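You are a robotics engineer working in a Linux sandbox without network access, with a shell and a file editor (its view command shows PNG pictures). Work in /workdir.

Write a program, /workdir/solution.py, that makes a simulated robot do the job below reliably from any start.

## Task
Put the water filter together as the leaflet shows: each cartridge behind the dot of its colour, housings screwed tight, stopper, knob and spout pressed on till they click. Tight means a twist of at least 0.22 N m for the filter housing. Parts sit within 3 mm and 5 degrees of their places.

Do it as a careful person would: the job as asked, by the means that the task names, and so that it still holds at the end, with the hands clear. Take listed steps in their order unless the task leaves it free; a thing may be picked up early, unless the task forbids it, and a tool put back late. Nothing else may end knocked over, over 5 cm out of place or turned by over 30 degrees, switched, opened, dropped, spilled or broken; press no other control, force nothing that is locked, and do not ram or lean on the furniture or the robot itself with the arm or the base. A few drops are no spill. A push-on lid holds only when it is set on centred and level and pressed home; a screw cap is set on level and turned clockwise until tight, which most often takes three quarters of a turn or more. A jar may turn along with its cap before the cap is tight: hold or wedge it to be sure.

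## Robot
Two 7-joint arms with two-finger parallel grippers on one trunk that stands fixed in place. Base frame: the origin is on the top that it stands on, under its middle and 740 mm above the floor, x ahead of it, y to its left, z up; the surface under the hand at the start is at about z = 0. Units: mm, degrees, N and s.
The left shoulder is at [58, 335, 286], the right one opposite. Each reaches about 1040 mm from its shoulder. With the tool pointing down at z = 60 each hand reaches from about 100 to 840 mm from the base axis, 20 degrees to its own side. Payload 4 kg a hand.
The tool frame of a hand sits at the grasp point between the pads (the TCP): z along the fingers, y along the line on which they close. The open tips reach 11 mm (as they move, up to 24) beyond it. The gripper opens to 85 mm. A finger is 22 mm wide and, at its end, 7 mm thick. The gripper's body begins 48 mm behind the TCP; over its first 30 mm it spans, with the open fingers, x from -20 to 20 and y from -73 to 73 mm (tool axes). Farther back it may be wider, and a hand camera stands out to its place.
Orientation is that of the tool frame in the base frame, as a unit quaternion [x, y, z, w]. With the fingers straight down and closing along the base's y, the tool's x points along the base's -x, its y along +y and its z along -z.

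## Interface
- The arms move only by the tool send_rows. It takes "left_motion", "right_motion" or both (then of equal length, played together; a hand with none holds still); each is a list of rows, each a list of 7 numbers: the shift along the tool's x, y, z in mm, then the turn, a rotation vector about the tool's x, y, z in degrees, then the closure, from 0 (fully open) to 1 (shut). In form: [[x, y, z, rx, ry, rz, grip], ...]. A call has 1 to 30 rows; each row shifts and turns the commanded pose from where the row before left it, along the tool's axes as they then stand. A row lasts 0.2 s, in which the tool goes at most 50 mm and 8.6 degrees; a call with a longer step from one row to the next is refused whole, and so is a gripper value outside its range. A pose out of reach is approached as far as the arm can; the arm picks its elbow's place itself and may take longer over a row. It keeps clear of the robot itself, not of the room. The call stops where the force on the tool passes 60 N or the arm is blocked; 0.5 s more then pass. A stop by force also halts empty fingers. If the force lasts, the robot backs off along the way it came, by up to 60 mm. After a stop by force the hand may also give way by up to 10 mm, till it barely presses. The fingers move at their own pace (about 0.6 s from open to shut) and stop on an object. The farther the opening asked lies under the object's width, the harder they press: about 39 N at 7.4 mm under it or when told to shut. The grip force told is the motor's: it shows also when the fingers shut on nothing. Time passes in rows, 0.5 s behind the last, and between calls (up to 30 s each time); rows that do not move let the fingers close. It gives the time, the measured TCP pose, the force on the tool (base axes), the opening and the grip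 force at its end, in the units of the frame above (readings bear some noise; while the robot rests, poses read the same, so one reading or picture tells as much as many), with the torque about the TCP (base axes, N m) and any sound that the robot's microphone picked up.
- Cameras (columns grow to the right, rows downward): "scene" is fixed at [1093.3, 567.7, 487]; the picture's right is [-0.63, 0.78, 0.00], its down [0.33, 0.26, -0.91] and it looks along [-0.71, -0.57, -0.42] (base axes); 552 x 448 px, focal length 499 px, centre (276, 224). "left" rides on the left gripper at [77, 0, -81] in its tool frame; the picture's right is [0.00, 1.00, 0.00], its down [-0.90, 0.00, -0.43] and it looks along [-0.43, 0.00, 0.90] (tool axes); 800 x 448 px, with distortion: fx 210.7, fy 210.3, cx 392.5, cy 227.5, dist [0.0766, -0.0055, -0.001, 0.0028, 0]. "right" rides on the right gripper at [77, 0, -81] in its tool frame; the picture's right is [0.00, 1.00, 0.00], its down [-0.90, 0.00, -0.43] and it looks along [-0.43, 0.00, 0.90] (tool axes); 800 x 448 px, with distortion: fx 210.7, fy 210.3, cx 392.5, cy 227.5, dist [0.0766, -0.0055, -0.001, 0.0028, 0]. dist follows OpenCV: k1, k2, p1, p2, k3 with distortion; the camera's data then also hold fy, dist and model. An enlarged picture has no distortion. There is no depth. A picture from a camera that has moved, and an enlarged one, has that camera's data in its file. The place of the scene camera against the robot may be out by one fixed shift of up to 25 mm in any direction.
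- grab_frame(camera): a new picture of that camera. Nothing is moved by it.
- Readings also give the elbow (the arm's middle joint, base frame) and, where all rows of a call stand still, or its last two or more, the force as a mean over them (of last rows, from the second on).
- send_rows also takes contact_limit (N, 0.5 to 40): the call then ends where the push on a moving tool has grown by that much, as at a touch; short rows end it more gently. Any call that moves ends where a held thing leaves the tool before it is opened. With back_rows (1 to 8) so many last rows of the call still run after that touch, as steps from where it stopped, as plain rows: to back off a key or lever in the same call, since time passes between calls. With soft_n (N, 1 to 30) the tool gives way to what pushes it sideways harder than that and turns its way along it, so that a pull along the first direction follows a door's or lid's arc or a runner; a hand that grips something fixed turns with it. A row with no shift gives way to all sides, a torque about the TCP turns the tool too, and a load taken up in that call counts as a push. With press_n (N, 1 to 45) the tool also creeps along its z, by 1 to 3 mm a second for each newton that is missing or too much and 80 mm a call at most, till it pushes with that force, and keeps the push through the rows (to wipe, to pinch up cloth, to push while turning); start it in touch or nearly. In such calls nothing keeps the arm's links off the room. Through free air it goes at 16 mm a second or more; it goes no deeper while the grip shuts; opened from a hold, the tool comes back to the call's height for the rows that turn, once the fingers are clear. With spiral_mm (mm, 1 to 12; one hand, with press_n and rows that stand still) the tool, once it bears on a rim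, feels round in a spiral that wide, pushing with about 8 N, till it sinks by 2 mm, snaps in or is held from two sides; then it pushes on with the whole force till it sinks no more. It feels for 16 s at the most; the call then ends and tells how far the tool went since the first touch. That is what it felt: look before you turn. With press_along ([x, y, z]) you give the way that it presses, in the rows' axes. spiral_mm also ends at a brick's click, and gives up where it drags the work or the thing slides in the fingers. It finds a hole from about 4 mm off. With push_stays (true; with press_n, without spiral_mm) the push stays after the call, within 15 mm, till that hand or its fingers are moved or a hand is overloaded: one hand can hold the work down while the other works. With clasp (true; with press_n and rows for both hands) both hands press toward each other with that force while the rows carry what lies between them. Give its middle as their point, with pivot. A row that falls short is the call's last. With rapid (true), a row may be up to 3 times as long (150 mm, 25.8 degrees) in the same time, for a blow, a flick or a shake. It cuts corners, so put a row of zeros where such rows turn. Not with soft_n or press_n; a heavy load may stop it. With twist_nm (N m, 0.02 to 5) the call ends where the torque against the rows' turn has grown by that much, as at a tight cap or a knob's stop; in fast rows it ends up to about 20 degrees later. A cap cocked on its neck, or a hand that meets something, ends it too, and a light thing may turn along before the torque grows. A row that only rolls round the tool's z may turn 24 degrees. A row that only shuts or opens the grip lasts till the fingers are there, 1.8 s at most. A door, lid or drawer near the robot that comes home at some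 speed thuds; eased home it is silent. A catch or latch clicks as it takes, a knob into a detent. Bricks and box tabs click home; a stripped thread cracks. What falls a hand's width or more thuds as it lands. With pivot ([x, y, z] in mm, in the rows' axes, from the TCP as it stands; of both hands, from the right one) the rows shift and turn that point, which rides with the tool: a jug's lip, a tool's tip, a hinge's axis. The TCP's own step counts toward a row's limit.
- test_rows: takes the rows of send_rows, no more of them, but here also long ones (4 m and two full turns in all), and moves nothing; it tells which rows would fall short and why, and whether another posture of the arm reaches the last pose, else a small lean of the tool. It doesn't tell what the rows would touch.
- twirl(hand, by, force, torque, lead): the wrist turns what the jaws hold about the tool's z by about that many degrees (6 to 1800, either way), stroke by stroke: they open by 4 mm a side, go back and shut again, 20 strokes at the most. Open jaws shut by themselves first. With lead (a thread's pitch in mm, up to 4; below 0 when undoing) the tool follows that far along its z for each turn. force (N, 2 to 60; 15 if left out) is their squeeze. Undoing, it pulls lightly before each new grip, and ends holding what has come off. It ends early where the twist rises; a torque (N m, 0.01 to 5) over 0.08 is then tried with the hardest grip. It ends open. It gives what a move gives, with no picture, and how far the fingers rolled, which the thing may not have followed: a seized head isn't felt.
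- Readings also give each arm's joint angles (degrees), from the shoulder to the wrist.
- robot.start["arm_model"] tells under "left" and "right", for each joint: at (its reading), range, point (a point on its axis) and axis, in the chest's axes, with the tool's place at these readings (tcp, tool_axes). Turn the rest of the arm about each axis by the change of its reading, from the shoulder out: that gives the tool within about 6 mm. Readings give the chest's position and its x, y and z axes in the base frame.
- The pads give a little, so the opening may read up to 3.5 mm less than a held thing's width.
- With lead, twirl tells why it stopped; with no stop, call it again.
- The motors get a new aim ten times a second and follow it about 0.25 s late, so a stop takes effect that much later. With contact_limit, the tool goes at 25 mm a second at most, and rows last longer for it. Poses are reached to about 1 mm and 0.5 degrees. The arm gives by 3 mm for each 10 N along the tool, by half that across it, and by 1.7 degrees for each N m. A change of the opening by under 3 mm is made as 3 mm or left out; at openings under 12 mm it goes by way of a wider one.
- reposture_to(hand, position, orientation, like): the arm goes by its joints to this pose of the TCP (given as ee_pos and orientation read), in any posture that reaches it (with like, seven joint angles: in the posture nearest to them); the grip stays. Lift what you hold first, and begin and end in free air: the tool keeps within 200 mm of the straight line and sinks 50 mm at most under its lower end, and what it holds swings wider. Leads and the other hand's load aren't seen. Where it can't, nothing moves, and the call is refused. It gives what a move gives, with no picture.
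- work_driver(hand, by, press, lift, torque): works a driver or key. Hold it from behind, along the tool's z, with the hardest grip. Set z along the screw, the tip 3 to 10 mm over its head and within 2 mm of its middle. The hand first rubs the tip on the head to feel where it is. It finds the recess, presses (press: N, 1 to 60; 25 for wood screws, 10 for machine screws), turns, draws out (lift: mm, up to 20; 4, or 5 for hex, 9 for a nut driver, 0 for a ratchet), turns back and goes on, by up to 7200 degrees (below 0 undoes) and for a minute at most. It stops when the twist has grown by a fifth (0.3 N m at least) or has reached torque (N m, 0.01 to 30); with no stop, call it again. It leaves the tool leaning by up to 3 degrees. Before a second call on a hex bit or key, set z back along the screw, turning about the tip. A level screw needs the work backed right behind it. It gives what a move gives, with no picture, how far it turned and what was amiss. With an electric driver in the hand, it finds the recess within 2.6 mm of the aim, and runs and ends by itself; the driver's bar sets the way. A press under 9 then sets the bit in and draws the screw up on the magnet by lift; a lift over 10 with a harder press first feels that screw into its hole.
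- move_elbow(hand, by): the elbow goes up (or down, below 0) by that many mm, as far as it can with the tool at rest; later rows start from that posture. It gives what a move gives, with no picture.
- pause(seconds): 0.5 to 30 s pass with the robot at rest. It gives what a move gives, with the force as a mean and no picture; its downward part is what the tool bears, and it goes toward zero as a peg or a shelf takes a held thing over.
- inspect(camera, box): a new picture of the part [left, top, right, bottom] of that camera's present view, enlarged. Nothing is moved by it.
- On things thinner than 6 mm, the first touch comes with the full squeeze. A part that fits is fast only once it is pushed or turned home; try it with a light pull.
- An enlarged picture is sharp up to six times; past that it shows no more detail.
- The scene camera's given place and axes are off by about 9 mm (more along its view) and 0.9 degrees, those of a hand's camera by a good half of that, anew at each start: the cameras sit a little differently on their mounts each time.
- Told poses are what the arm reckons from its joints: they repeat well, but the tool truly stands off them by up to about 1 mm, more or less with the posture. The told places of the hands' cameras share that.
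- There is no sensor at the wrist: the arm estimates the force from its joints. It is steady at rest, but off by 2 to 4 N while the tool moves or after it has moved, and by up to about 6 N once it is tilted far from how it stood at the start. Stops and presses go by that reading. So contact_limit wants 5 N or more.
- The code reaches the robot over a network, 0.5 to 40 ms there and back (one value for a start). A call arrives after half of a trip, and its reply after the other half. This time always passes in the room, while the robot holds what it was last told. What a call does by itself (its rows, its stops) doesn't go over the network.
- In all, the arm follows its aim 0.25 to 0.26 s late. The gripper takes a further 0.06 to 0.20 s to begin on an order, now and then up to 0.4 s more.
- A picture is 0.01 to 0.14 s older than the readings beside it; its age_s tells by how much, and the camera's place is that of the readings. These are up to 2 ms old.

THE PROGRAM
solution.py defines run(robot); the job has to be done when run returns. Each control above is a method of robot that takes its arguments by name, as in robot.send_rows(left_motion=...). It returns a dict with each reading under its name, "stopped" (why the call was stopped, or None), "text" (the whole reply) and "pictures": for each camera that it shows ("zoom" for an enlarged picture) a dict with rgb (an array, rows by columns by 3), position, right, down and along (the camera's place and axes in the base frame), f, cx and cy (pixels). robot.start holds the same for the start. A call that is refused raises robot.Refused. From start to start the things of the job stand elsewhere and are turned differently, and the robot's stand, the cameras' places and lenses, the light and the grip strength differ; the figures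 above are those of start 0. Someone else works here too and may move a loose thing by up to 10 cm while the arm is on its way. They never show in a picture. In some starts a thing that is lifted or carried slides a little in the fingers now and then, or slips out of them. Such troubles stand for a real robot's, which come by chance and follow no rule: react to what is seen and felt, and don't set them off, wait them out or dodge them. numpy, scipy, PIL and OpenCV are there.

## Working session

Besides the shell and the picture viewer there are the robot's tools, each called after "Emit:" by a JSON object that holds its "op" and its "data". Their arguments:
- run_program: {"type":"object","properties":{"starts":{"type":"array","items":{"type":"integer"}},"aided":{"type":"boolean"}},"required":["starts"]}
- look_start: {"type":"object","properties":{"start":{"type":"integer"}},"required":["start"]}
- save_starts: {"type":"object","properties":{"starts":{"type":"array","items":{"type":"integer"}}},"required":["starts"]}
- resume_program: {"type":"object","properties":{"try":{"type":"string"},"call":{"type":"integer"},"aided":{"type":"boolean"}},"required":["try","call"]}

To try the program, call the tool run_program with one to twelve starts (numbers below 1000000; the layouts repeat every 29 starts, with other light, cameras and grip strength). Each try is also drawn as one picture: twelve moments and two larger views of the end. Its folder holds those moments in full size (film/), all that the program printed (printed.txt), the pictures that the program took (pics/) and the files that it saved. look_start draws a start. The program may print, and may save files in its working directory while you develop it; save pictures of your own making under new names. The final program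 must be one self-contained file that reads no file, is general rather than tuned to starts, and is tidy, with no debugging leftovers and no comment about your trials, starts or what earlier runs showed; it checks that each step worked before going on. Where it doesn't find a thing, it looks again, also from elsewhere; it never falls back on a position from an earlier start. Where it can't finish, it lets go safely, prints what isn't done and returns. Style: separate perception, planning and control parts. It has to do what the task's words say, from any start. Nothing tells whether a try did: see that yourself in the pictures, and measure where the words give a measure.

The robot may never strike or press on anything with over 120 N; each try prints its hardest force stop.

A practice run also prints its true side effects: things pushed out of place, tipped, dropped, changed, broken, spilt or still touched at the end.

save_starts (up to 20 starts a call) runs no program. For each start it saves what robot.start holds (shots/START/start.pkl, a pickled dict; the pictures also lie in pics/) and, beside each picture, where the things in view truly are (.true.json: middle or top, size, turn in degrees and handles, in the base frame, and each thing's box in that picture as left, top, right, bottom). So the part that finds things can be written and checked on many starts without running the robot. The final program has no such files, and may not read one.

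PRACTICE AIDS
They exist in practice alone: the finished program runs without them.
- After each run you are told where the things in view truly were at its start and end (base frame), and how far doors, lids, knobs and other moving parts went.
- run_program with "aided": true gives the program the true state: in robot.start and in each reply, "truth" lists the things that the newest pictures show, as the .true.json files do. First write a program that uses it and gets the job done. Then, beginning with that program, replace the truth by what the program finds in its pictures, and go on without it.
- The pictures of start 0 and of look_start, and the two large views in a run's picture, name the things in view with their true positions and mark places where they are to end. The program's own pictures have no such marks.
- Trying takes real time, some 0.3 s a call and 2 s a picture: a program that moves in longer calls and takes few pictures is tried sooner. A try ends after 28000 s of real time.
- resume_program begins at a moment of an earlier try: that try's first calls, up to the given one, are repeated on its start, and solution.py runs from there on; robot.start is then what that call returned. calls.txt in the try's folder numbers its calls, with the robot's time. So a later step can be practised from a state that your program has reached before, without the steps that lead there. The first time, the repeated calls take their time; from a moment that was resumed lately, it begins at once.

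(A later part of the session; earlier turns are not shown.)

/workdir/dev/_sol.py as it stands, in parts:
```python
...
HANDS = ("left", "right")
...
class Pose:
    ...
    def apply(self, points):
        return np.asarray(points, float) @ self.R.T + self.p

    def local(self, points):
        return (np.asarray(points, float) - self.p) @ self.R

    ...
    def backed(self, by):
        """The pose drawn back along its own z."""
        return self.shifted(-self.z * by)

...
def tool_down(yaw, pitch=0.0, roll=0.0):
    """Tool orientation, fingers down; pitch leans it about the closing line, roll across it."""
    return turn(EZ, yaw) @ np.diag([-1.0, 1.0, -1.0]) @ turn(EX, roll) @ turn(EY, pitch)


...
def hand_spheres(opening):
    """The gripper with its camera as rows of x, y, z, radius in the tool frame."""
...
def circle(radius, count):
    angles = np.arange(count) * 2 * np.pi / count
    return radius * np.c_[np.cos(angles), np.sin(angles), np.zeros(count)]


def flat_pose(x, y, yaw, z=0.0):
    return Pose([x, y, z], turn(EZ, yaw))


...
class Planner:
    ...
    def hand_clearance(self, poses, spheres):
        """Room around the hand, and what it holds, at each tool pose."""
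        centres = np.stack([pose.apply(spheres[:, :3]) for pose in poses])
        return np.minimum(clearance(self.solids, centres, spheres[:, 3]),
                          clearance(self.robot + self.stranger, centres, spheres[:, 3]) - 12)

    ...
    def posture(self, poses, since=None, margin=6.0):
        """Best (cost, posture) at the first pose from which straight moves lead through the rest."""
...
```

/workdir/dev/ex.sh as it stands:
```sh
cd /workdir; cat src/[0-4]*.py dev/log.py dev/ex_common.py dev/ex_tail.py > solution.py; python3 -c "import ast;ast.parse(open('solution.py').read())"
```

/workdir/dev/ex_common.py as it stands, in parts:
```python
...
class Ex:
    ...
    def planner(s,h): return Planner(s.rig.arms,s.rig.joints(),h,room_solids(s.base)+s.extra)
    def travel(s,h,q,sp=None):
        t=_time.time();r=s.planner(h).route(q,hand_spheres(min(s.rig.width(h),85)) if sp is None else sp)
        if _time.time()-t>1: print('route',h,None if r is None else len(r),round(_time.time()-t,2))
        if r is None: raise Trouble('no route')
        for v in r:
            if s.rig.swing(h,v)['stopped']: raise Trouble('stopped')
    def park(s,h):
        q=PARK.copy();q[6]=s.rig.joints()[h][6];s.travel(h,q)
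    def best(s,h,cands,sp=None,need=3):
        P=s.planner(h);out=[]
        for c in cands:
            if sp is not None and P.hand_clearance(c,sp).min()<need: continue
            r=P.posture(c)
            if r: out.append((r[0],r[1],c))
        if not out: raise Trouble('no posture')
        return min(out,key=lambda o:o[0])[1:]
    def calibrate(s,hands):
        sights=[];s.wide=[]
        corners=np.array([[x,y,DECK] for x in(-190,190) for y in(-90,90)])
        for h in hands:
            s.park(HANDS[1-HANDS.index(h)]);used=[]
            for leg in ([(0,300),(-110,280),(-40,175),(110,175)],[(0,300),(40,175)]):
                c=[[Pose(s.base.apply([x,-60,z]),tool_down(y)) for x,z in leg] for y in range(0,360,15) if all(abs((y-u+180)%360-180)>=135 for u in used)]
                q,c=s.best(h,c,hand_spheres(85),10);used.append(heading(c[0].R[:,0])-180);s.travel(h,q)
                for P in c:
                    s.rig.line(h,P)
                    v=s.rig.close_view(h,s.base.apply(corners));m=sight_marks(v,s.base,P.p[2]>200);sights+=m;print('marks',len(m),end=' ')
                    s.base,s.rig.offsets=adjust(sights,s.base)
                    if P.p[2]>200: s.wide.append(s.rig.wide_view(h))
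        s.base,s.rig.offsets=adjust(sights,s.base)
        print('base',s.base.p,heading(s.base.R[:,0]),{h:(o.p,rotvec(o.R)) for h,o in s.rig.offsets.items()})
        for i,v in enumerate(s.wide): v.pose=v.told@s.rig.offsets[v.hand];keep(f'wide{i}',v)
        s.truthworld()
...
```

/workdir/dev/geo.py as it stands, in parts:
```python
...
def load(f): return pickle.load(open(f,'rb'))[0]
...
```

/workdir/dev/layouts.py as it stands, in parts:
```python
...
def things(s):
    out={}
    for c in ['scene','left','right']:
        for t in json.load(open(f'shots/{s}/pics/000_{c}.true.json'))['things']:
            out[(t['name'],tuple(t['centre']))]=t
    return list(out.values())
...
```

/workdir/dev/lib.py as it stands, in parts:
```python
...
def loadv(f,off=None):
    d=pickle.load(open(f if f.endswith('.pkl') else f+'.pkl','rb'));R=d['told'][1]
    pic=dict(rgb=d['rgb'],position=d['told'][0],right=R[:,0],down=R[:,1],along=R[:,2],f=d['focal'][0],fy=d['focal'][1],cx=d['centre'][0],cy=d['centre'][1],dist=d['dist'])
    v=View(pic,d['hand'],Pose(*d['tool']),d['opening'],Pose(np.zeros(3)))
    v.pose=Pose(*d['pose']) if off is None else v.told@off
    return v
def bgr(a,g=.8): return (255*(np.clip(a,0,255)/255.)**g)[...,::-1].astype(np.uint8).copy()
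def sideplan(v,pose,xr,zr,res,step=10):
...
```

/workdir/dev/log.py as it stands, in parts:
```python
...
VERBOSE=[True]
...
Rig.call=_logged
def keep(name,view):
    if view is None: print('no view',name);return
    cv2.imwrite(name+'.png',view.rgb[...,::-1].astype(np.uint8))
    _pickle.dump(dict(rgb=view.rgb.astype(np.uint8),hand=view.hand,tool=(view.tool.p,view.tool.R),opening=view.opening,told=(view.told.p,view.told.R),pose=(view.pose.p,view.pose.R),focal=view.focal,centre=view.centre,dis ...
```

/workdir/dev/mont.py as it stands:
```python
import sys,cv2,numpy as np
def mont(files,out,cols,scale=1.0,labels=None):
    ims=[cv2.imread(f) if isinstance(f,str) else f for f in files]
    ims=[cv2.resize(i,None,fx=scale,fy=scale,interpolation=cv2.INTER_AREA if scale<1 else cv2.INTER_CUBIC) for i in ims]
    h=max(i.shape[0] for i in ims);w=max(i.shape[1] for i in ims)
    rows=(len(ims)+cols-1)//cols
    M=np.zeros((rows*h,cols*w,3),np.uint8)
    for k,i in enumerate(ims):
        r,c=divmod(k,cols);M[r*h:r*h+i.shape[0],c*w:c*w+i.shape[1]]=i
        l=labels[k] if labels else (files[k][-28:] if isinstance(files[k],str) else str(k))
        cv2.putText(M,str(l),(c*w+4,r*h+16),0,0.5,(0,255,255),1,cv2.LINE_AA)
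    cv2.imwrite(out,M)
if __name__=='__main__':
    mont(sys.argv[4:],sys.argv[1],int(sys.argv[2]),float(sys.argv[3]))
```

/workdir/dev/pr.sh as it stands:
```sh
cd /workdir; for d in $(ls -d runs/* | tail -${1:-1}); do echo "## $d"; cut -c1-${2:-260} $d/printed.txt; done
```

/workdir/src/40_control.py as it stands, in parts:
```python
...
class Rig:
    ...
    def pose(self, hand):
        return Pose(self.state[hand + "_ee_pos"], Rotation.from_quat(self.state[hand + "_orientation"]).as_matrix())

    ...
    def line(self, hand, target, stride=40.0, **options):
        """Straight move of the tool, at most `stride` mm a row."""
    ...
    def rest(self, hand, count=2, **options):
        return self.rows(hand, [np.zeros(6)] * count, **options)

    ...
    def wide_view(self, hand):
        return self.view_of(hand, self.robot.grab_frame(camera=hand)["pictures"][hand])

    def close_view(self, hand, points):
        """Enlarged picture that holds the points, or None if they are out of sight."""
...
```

```bash
cd /workdir; sh dev/pr.sh 1 420 | sed 's/TRUTH filter housing/TH/; s/; the commanded pose now lies on the row.s line, as far along as the tool got//' | head -66; python3 dev/mont.py dev/o/m.png 3 0.5 runs/011_start17/{sp0,sp1,sp2,sp3,st0,st1}.png
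```

```text
## runs/011_start17
  14 send r [120.2, 112.3, 183.9] F[1.6, 1.3, -1.4] Mz0.04 w28.1/0.2   
  17 send r [120.3, 111.6, 114.2] F[0.9, 0.5, 2.7] Mz0.01 w28.1/0.1 {'contact_limit': 8}  
  18 send r [120.4, 111.6, 114.2] F[0.7, 0.5, 2.7] Mz0.01 w9.9/37.7   
  19 send r [120.4, 111.6, 114.2] F[0.7, 0.6, 2.7] Mz0.01 w9.9/38.0   
  21 send r [120.2, 112.1, 133.6] F[0.7, 0.7, -0.5] Mz-0.11 w9.9/38.4   
  22 send r [120.5, 112.1, 184.0] F[0.5, 1.3, -1.6] Mz-0.06 w9.9/38.0   
TRUTH filter spout [([198.0, -176.0, 133.0], 0, -119.0), ([199.0, -175.0, 133.0], 0, -119.0)]
  23 repo r [120.5, 112.7, 234.3] F[1.3, 0.0, -1.1] Mz0.06 w9.9/37.8   
  25 repo r [301.2, -0.3, 162.0] F[1.7, 1.8, -0.3] Mz0.13 w9.9/37.8   
  26 send r [301.0, -0.2, 161.9] F[1.7, 1.8, -0.2] Mz0.13 w9.9/37.5   
TRUTH filter spout [([151.0, 27.0, 111.0], 0, -136.0), ([151.0, 27.0, 111.0], 0, -136.0)]
  27 send r [299.0, -2.3, 136.8] F[2.3, 0.9, -0.5] Mz-0.02 w9.9/37.4   
  29 send r [299.4, -1.9, 133.5] F[1.8, -1.0, 1.6] Mz-0.05 w9.9/37.5 {'contact_limit': 6} stopped in row 5 (right hand): TOUCH 
TRUTH filter spout [([153.0, 28.0, 82.0], 1, -136.0), ([153.0, 28.0, 82.0], 1, -136.0)]
  46 send r [302.7, 0.4, 133.2] F[-6.8, -1.8, 8.5] Mz0.07 w9.9/38.2 {'press_n': 12, 'spiral_mm': 5}  {'the right tool went since the first touch': [3.6, 1.8, 0.1]}
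['time: 46.1', "right joints allow a turn about the tool's z of: [360.0, -70.0]", 'the right tool went since the first touch: [3.6, 1.8, 0.1]']
TRUTH filter spout [([150.0, 29.0, 83.0], 2, -135.0), ([150.0, 29.0, 83.0], 2, -135.0)]
  48 send r [301.8, -0.1, 132.6] F[-4.4, -2.4, 15.5] Mz0.02 w9.9/38.2 {'press_n': 16, 'soft_n': 3}  
  49 send r [300.0, -0.9, 131.6] F[-5.5, -4.9, 18.4] Mz0.02 w9.9/37.7 {'press_n': 20, 'soft_n': 3}  {'heard': 'snap'}
TRUTH filter spout [([152.0, 28.0, 81.0], 0, -135.0), ([152.0, 28.0, 81.0], 0, -135.0)]
  50 send r [299.9, -0.9, 131.5] F[0.6, 0.3, 0.4] Mz-0.05 w28.1/0.0   
  51 send r [303.1, -0.9, 185.8] F[1.3, -1.6, 0.0] Mz0.0 w28.1/0.1   
TRUTH filter spout [([153.0, 28.0, 81.0], 0, -135.0), ([153.0, 28.0, 81.0], 0, -135.0)]
  76 send r [397.8, 196.7, 60.4] F[-0.2, 2.1, 1.6] Mz0.13 w17.7/37.4 {'contact_limit': 6} stopped in row 9 (right hand): TOUCH 
TRUTH drain stopper [([-70.0, -42.0, 35.0], 0, -163.0), ([-70.0, -42.0, 35.0], 0, -163.0)]
  84 send r [397.0, 195.9, 60.5] F[1.0, 2.2, 1.4] Mz0.0 w17.7/37.6 {'press_n': 10, 'spiral_mm': 5} stopped in row 3 (right hand): it sank and bears again, or is held from two sides; the commanded pose is now the measured one {'the right tool went since the first touch': [-1.0, -0.9, 0.2]}
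['time: 83.5', "right joints allow a turn about the tool's z of: [340.0, -60.0]", 'the right tool went since the first touch: [-1.0, -0.9, 0.2]', 'stopped in row 3 (right hand): it sank and bears again, or is held from two sides; the commanded pose is now the measured one']
TRUTH drain stopper [([-69.0, -43.0, 35.0], 2, -163.0), ([-69.0, -43.0, 35.0], 2, -163.0)]
TRUTH drain stopper [([-70.0, -42.0, 35.0], 0, -161.0), ([-70.0, -42.0, 35.0], 0, -161.0)]
  89 send r [397.5, 197.2, 73.2] F[-0.4, 0.9, 2.6] Mz0.17 w0.0/28.1 {'contact_limit': 6} stopped in row 8 (right hand): TOUCH 
  90 send r [397.7, 197.8, 72.8] F[-0.7, -0.8, 11.6] Mz0.16 w0.0/27.9 {'press_n': 12, 'soft_n': 3}  
  91 send r [397.9, 197.9, 72.7] F[-2.1, -2.0, 16.0] Mz0.15 w0.0/27.7 {'press_n': 16, 'soft_n': 3}  
  93 send r [397.7, 198.1, 72.6] F[-2.0, -2.3, 19.5] Mz0.14 w0.0/28.1 {'press_n': 20, 'soft_n': 3}  
  94 send r [397.3, 197.2, 72.1] F[-2.8, -1.7, 23.6] Mz0.13 w0.0/27.9 {'press_n': 24, 'soft_n': 3}  {'heard': 'snap'}
  95 send r [397.3, 197.1, 72.0] F[-2.7, -1.2, 27.2] Mz0.13 w0.0/27.3 {'press_n': 28, 'soft_n': 3}  
  97 send r [397.2, 197.1, 72.0] F[-2.6, -1.8, 31.2] Mz0.13 w0.0/27.8 {'press_n': 32, 'soft_n': 3}  
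  98 send r [397.2, 197.0, 72.0] F[-3.2, -1.7, 36.4] Mz0.09 w0.0/27.7 {'press_n': 36, 'soft_n': 3}  
  99 send r [397.2, 197.0, 72.0] F[-3.3, -0.5, 38.2] Mz0.08 w0.0/28.2 {'press_n': 40, 'soft_n': 3}  
  100 send r [397.1, 196.9, 71.9] F[-2.2, 0.5, 42.7] Mz0.05 w0.0/28.2 {'press_n': 45, 'soft_n': 3}  
TRUTH drain stopper [([-70.0, -43.0, 34.0], 0, -161.0), ([-70.0, -43.0, 34.0], 0, -161.0)]
===== filter housing 0
  125 send r [469.9, 188.1, 188.1] F[1.1, 0.2, 0.9] Mz0.09 w32.8/37.5 {'contact_limit': 8}  
  128 send r [470.6, 187.6, 174.7] F[2.5, -0.1, 1.6] Mz0.15 w32.8/37.8 {'contact_limit': 8} stopped in row 12 (right hand): TOUCH 
TH [([370.0, -37.0, 62.0], 0, -158.0), ([237.0, 39.0, 62.0], 0, -143.0), ([-114.0, 15.0, 102.0], 0, -172.0)]
  189 twir r [470.0, 187.9, 168.8] F[3.7, 0.3, 0.2] Mz0.0 w48.7/0.0 {'by': 1000, 'force': 40, 'torque': 0.3, 'lead': 3} the twist at the wrist rose to the torque asked for {'fingers rolled': 699.0, 'strokes': 6}
TH [([370.0, -37.0, 62.0], 0, -158.0), ([237.0, 39.0, 62.0], 0, -143.0), ([-114.0, 15.0, 96.0], 0, -171.0)]
  201 twir r [469.9, 187.8, 168.8] F[2.1, 1.0, 2.1] Mz0.1 w48.7/0.1 {'by': 1000, 'force': 40, 'torque': 0.3, 'lead': 3} the twist at the wrist rose to the torque asked for {'fingers rolled': 1.0, 'strokes': 2}
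TH [([370.0, -37.0, 62.0], 0, -158.0), ([237.0, 39.0, 62.0], 0, -143.0), ([-114.0, 15.0, 96.0], 0, -170.0)]
  214 twir r [469.6, 187.5, 168.9] F[2.4, -0.4, 1.0] Mz0.14 w48.7/0.1 {'by': 90, 'force': 40, 'torque': 0.45, 'lead': 3} the twist at the wrist rose to the torque asked for {'fingers rolled': 1.0, 'strokes': 2}
TH [([370.0, -37.0, 62.0], 0, -158.0), ([237.0, 39.0, 62.0], 0, -143.0), ([-114.0, 15.0, 96.0], 0, -171.0)]
  227 twir r [469.8, 187.6, 168.9] F[2.1, 0.9, 0.7] Mz0.02 w48.7/0.1 {'by': 90, 'force': 40, 'torque': 0.6, 'lead': 3} the twist at the wrist rose to the torque asked for {'fingers rolled': 1.0, 'strokes': 2}
TH [([370.0, -37.0, 62.0], 0, -158.0), ([237.0, 39.0, 62.0], 0, -143.0), ([-114.0, 15.0, 96.0], 0, -168.0)]
  240 twir r [469.8, 187.7, 169.1] F[1.3, 1.5, 1.2] Mz0.2 w48.7/0.1 {'by': 90, 'force': 40, 'torque': 0.8, 'lead': 3} the twist at the wrist rose to the torque asked for {'fingers rolled': 10.0, 'strokes': 2}
TH [([370.0, -37.0, 62.0], 0, -158.0), ([237.0, 39.0, 62.0], 0, -143.0), ([-114.0, 15.0, 96.0], 0, -169.0)]
  250 twir r [468.9, 190.2, 169.6] F[1.8, 0.1, -0.2] Mz0.04 w49.6/0.1 {'by': 90, 'force': 40, 'torque': 1.0, 'lead': 3}  {'fingers rolled': 90.0, 'strokes': 2}
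TH [([370.0, -37.0, 62.0], 0, -158.0), ([237.0, 39.0, 62.0], 0, -143.0), ([-114.0, 15.0, 96.0], 0, -172.0)]
  267 twir r [470.2, 185.3, 171.0] F[1.9, 0.4, 1.0] Mz0.06 w48.7/0.0 {'by': 90, 'force': 40, 'torque': 1.3, 'lead': 3}  {'fingers rolled': 90.0, 'strokes': 2}
TH [([370.0, -37.0, 62.0], 0, -158.0), ([237.0, 39.0, 62.0], 0, -143.0), ([-114.0, 15.0, 96.0], 0, -172.0)]
  290 twir r [470.1, 188.1, 172.6] F[-0.2, 1.0, 0.7] Mz0.05 w48.7/0.0 {'by': 90, 'force': 40, 'torque': 1.7, 'lead': 3}  {'fingers rolled': 90.0, 'strokes': 2}
TH [([370.0, -37.0, 62.0], 0, -158.0), ([237.0, 39.0, 62.0], 0, -143.0), ([-114.0, 15.0, 96.0], 0, -172.0)]
  305 twir r [470.0, 187.6, 173.4] F[0.6, 0.6, -0.7] Mz0.12 w48.4/0.0 {'by': 90, 'force': 40, 'torque': 2.2, 'lead': 3}  {'fingers rolled': 90.0, 'strokes': 2}
TH [([370.0, -37.0, 62.0], 0, -158.0), ([237.0, 39.0, 62.0], 0, -143.0), ([-114.0, 15.0, 96.0], 0, -172.0)]
===== filter housing 1
  328 send r [408.6, 121.9, 188.2] F[0.2, 1.1, 0.5] Mz0.18 w33.1/38.3 {'contact_limit': 8}  
  331 send r [406.6, 123.3, 175.4] F[-0.7, 1.7, 1.6] Mz0.08 w33.1/37.5 {'contact_limit': 8} stopped in row 11 (right hand): TOUCH 
```

View /workdir/dev/o/m.png

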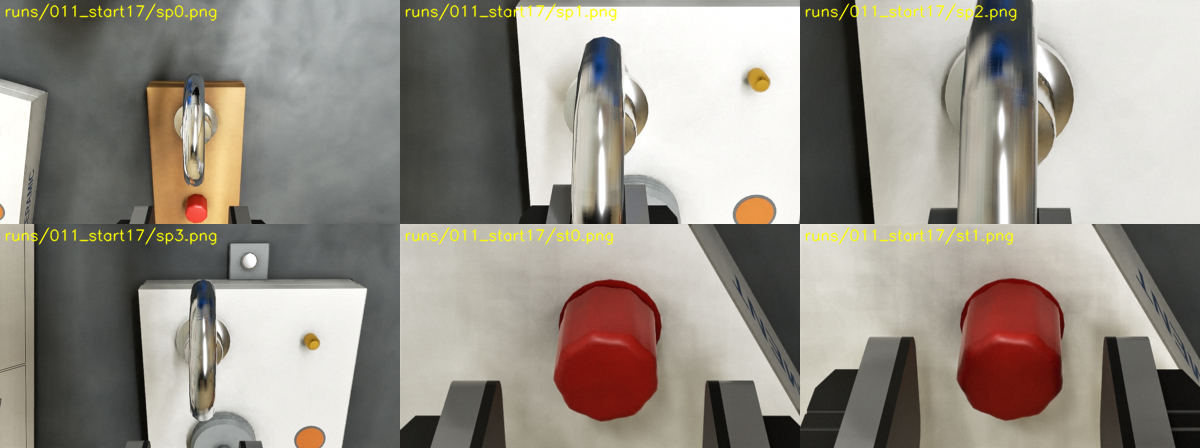

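```bash
cd /workdir; python3 dev/mont.py dev/o/m.png 3 0.55 runs/007_start10/{spout0,spout1,lie0,lie1,wide0,wide3}.png; grep -E "spout|block" dev/layouts.txt | awk 'NR%1==0' | grep -A1 -E "spout.* (9[0-9]|8[0-9]|10[0-9]) \["
```

```text
    filter spout [299.0, 159.0, 11.0] [66.0, 32.0, 124.0] 175.0 96 [-12.0, 33.0] 
    small block [400.0, 158.0, 11.0] [120.0, 70.0, 22.0] 178.0 0 [0.0, 22.0] 
    filter spout [334.0, 86.0, 21.0] [66.0, 32.0, 124.0] 42.0 98 [-21.0, 63.0] 
    small block [410.0, 100.0, 11.0] [120.0, 70.0, 22.0] 180.0 0 [0.0, 22.0] 
    filter spout [332.0, 155.0, 19.0] [66.0, 32.0, 124.0] 39.0 98 [-21.0, 60.0] 
    small block [409.0, 183.0, 11.0] [120.0, 70.0, 22.0] -163.0 0 [0.0, 22.0] 
--
    filter spout [333.0, 202.0, 11.0] [66.0, 32.0, 124.0] -174.0 96 [-12.0, 33.0] 
    small block [428.0, 212.0, 11.0] [120.0, 70.0, 22.0] -165.0 0 [0.0, 22.0] 
--
    filter spout [365.0, 177.0, 19.0] [66.0, 32.0, 124.0] 17.0 98 [-21.0, 58.0] 
    small block [427.0, 183.0, 11.0] [120.0, 70.0, 22.0] -179.0 0 [0.0, 22.0] 
```

View /workdir/dev/o/m.png

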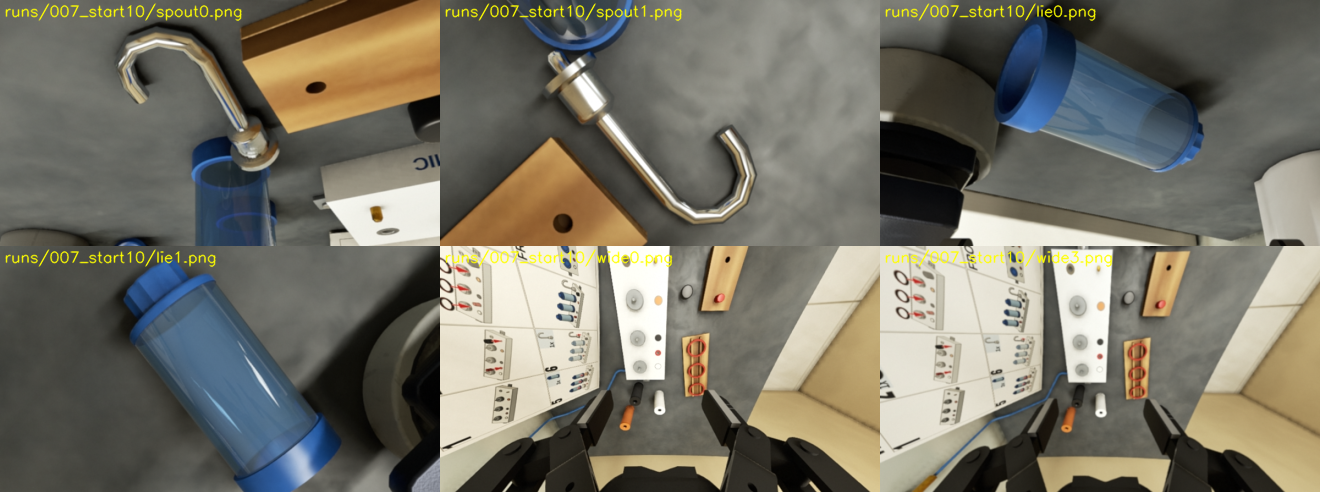

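```bash
cd /workdir; cat dev/layouts.py; cat dev/plot.py | head -30; python3 - <<'E'
import pickle;print(pickle.load(open('/workdir/dev/plates.pkl','rb')))
E
```

```text
import json,glob,pickle,numpy as np,cv2
from PIL import Image
def things(s):
    out={}
    for c in ['scene','left','right']:
        for t in json.load(open(f'shots/{s}/pics/000_{c}.true.json'))['things']:
            out[(t['name'],tuple(t['centre']))]=t
    return list(out.values())
if __name__=='__main__':
  for s in range(29):
    st=pickle.load(open(f'shots/{s}/start.pkl','rb'))
    print('==',s,'scene',st['pictures']['scene']['position'],st['pictures']['scene']['f'],'L',st['left_ee_pos'],'R',st['right_ee_pos'],'chest',st['chest position'])
    for t in sorted(things(s),key=lambda t:t['name']):
        print('   ',t['name'],t['centre'],t['size'],t['yaw'],t['tilt'],t['foot_top_z'], {k:v for k,v in t.items() if k not in('name','centre','size','yaw','tilt','foot_top_z','box')} or '')
import sys;sys.path.insert(0,'dev')
from layouts import things
import numpy as np,cv2,pickle
from mont import mont
ims=[]
S=0.36
def P(x,y): return (int((720-y)*S),int((1050-x)*S))
col={'black cartridge':(0,0,0),'white cartridge':(255,255,255),'orange cartridge':(0,128,255),'filter housing':(255,80,0),'filter leaflet':(200,200,200),'filter spout':(0,255,255),'drain stopper':(0,0,255),'tap knob':(0,0,0),'ribbed board':(40,90,140),'small block':(40,90,140),'sealing ring':(0,0,200)}
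for s in range(29):
    im=np.full((int(1200*S),int(1350*S),3),110,np.uint8)
    for r in (200,400,600,800,1000): cv2.circle(im,P(0,0),int(r*S),(125,125,125),1)
    for y in (330,-330): cv2.circle(im,P(60,y),int(60*S),(230,230,230),-1)
    for t in things(s):
        x,y,z=t['centre'];a,b,c=t['size'];yaw=np.radians(t['yaw'])
        if t['name']=='filter housing' and t['tilt']>45: a=c
        elif t['name'] not in('filter leaflet','ribbed board','small block','filter spout'):
            cv2.circle(im,P(x,y),int(a/2*S),col[t['name']],2 if t['name']=='sealing ring' else -1);continue
        u=np.array([np.cos(yaw),np.sin(yaw)]);v=np.array([-u[1],u[0]])
        pts=[P(*(np.array([x,y])+i*a/2*u+j*b/2*v)) for i,j in((1,1),(1,-1),(-1,-1),(-1,1))]
        cv2.polylines(im,[np.array(pts)],True,col[t['name']],2)
    ims.append(im)
mont(ims[:15],'dev/o/l1.png',4,1,[str(i) for i in range(15)])
mont(ims[15:],'dev/o/l2.png',4,1,[str(i) for i in range(15,29)])
{0: (0.937605082988739, np.float64(500.0), np.float64(-36.00000000000001), 180), 1: (0.956757128238678, np.float64(504.0), np.float64(-32.00000000000001), 180), 2: (0.8613466620445251, np.float64(492.0), np.float64(-28.000000000000007), 180), 3: (0.9216011762619019, np.float64(374.0466651625302), np.float64(122.44301130450599), 224), 4: (0.9034098982810974, np.float64(492.0), np.float64(-28.000000000000007), 180), 5: (0.8986643552780151, np.float64(331.4063955976833), np.float64(99.15227309046325), 268), 6: (0.9116995930671692, np.float64(508.0), np.float64(-28.00000000000001), 180), 7: (0.9192957878112793, np.float64(496.0), np.float64(-40.00000000000001), 180), 8: (0.9104019403457642, np.float64(496.0), np.float64(-40.00000000000001), 180), 9: (0.9180241227149963, np.float64(504.0), np.float64(-36.00000000000001), 180), 10: (0.9202293753623962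, np.float64(492.0), np.float64(-32.00000000000001), 180), 11: (0.8927084803581238, np.float64(552.0), np.float64(-28.000000000000018), 180), 12: (0.9312259554862976, np.float64(504.0), np.float64(-36.00000000000001), 180), 13: (0.882880687713623, np.float64(331.77441124869955), np.float64(4.923970906332653), 272), 14: (0.9243605136871338, np.float64(500.0), np.float64(-32.00000000000001), 180), 15: (0.910705029964447, np.float64(492.0), np.float64(-40.00000000000001), 180), 16: (0.9246039986610413, np.float64(452.0), np.float64(-36.00000000000001), 180), 17: (0.873580813407898, np.float64(373.84921372349294), np.float64(111.13102593812481), 224), 18: (0.9210083484649658, np.float64(492.0), np.float64(-24.000000000000007), 180), 19: (0.9301979541778564, np.float64(382.38256560803813), np.float64(113.81093370044218), 224), 20: (0.9137171506881714, np.float64(496.0), np.float64(-24.00000000000001), 180), 21: (0.8768746256828308, np.float64(388.23600973026595), np.float64(125.02419334730476), 224), 22: (0.9014479517936707, np.float64(323.41126898153055), np.float64(-99.43146906408332), 272), 23: (0.921958327293396, np.float64(500.0), np.float64(-24.00000000000001), 180), 24: (0.9407784342765808, np.float64(504.0), np.float64(-28.00000000000001), 180), 25: (0.9012916088104248, np.float64(368.39067247933957), np.float64(122.5417370240246), 224), 26: (0.9255229234695435, np.float64(484.0), np.float64(-36.00000000000001), 180), 27: (0.923424482345581, np.float64(500.0), np.float64(-36.00000000000001), 180), 28: (0.8880114555358887, np.float64(373.84921372349294), np.float64(111.13102593812481), 224)}
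```

```bash
cd /workdir; cat > dev/plot2.py <<'E'
import sys;sys.path.insert(0,'dev')
from lib import *
from layouts import things
pl=pickle.load(open('dev/plates.pkl','rb'))
S=0.8
im=np.full((int(800*S),int(1300*S),3),110,np.uint8)
P=lambda p:(int((p[0]+650)*S),int((380-p[1])*S))
col={'black cartridge':(0,0,0),'white cartridge':(255,255,255),'orange cartridge':(0,128,255),'filter housing':(255,80,0),'filter leaflet':(200,200,200),'filter spout':(0,255,255),'drain stopper':(255,0,255),'tap knob':(0,90,0),'ribbed board':(40,90,140),'small block':(40,90,140),'sealing ring':(0,0,200)}
for x in range(-600,601,100): cv2.line(im,P((x,-420)),P((x,380)),(125,125,125),1)
for y in range(-400,381,100): cv2.line(im,P((-650,y)),P((650,y)),(125,125,125),1)
cv2.rectangle(im,P((-165,-65)),P((165,65)),(230,230,230),2)
for s in range(29):
    B=flat_pose(*pl[s][1:])
    cv2.circle(im,P(B.local([0,0,0])),int(47*S),(60,60,60),1)
    for y in(335,-335): cv2.circle(im,P(B.local([58,y,0])),int(56*S),(200,200,200),1)
    for t in things(s): cv2.circle(im,P(B.local(t['centre'])),4,col[t['name']],-1 if t['tilt']<45 else 1)
cv2.imwrite('dev/o/m.png',im)
E
python3 dev/plot2.py
```

```text
(no output)
```

View /workdir/dev/o/m.png

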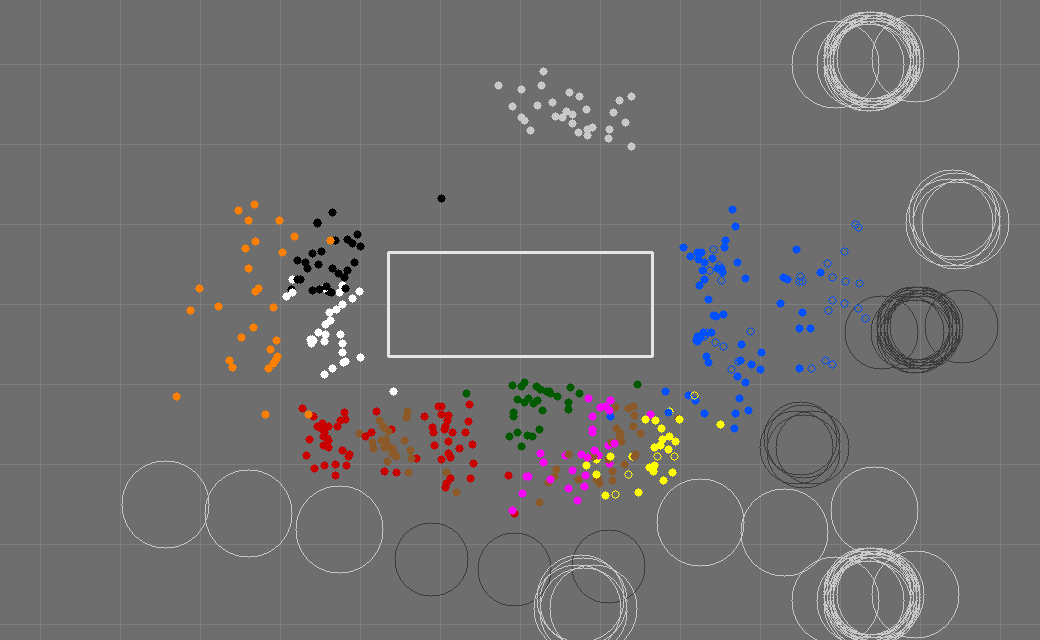

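```bash
cd /workdir; df -h . | tail -1; du -sh runs; python3 - <<'E'
s=open('dev/log.py').read()
a=s.index('def keep(')
s=s[:a]+'''def keep(name,view,**more):
    if view is None: print('no view',name);return
    png=cv2.imencode('.png',view.rgb[...,::-1].astype(np.uint8))[1]
    _pickle.dump(dict(png=png,hand=view.hand,tool=(view.tool.p,view.tool.R),opening=view.opening,told=(view.told.p,view.told.R),pose=(view.pose.p,view.pose.R),focal=view.focal,centre=view.centre,dist=view.dist,**more),open(name+'.pkl','wb'))
'''
open('dev/log.py','w').write(s)
s=open('dev/lib.py').read()
s=s.replace("R=d['told'][1]\n","R=d['told'][1]\n    if 'png' in d: d['rgb']=cv2.imdecode(d['png'],1)[...,::-1]\n")
s=s.replace("    return v\n","    v.d={k:x for k,x in d.items() if k not in('rgb','png')}\n    return v\n",1)
open('dev/lib.py','w').write(s)
s=open('dev/ex_common.py').read()
s=s.replace("""                    if P.p[2]>200: s.wide.append(s.rig.wide_view(h))
""","""                    if P.p[2]>290: s.wide.append(s.rig.wide_view(h))
                    keep(f'cal{len(s.cal)}',v);s.cal.append(1)
            for x in (-290,290):
                try:
                    q,c=s.best(h,[[Pose(s.base.apply([x,-50,270]),tool_down(y,p))] for y in range(0,360,30) for p in (0,-20)],hand_spheres(85),20);s.travel(h,q);s.rig.rest(h);s.wide.append(s.rig.wide_view(h))
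                except Trouble as t: print('survey',h,x,t)
""").replace("sights=[];s.wide=[]","sights=[];s.wide=[];s.cal=[]")
open('dev/ex_common.py','w').write(s)
E
cat > dev/ex_tail.py <<'E'
def run(robot):
    import traceback
    e=Ex(robot);VERBOSE[0]=False;rig=e.rig
    e.calibrate(['right','left']);e.h='left'
    _pickle.dump(dict(base=(e.base.p,e.base.R),T=e.T,start={k:v for k,v in robot.start.items() if k!='pictures'}),open('world.pkl','wb'))
    def look(n,k,t):
        C=np.array(t['centre'],float);lying=t['tilt']>45;top=C[2]+(30 if lying else t['size'][2]/2);r=np.linalg.norm(t['size'])/2+6
        P=np.array([C[0],C[1],top+25])
        for pitches in ((0,),(-30,30)):
            c=[[Pose(P,tool_down(y,p)).backed(90),Pose(P,tool_down(y,p)).backed(20)] for y in range(0,360,30) for p in pitches]
            for h in (e.h,*HANDS):
                try:
                    PP=e.planner(h);PP.stranger=PP.stranger[:1]
                    if not any(PP.hand_clearance(x,hand_spheres(85)).min()>5 and PP.posture(x) for x in c): continue
                    if h!=e.h: e.park(e.h)
                    e.h=h;q,cc=e.best(h,c,hand_spheres(85),5);e.travel(h,q)
                    for j,p in enumerate(cc):
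                        rig.line(h,p);keep(f"{n.replace(' ','_')}_{k}_{j}",rig.close_view(h,C+r*np.r_[np.eye(3),-np.eye(3)]),truth=t)
                    rig.line(h,cc[0]);return
                except Trouble as x: print(n,h,x)
    for n in ('orange cartridge','white cartridge','black cartridge','sealing ring','tap knob','drain stopper','filter spout','filter housing'):
        for k,t in enumerate(e.T.get(n,[])[:1 if 'ring' in n else 3]): look(n,k,t)
E
sh dev/ex.sh
```

```text
/dev/vda        252G  2.1G   80G   3% /
568M	runs
```

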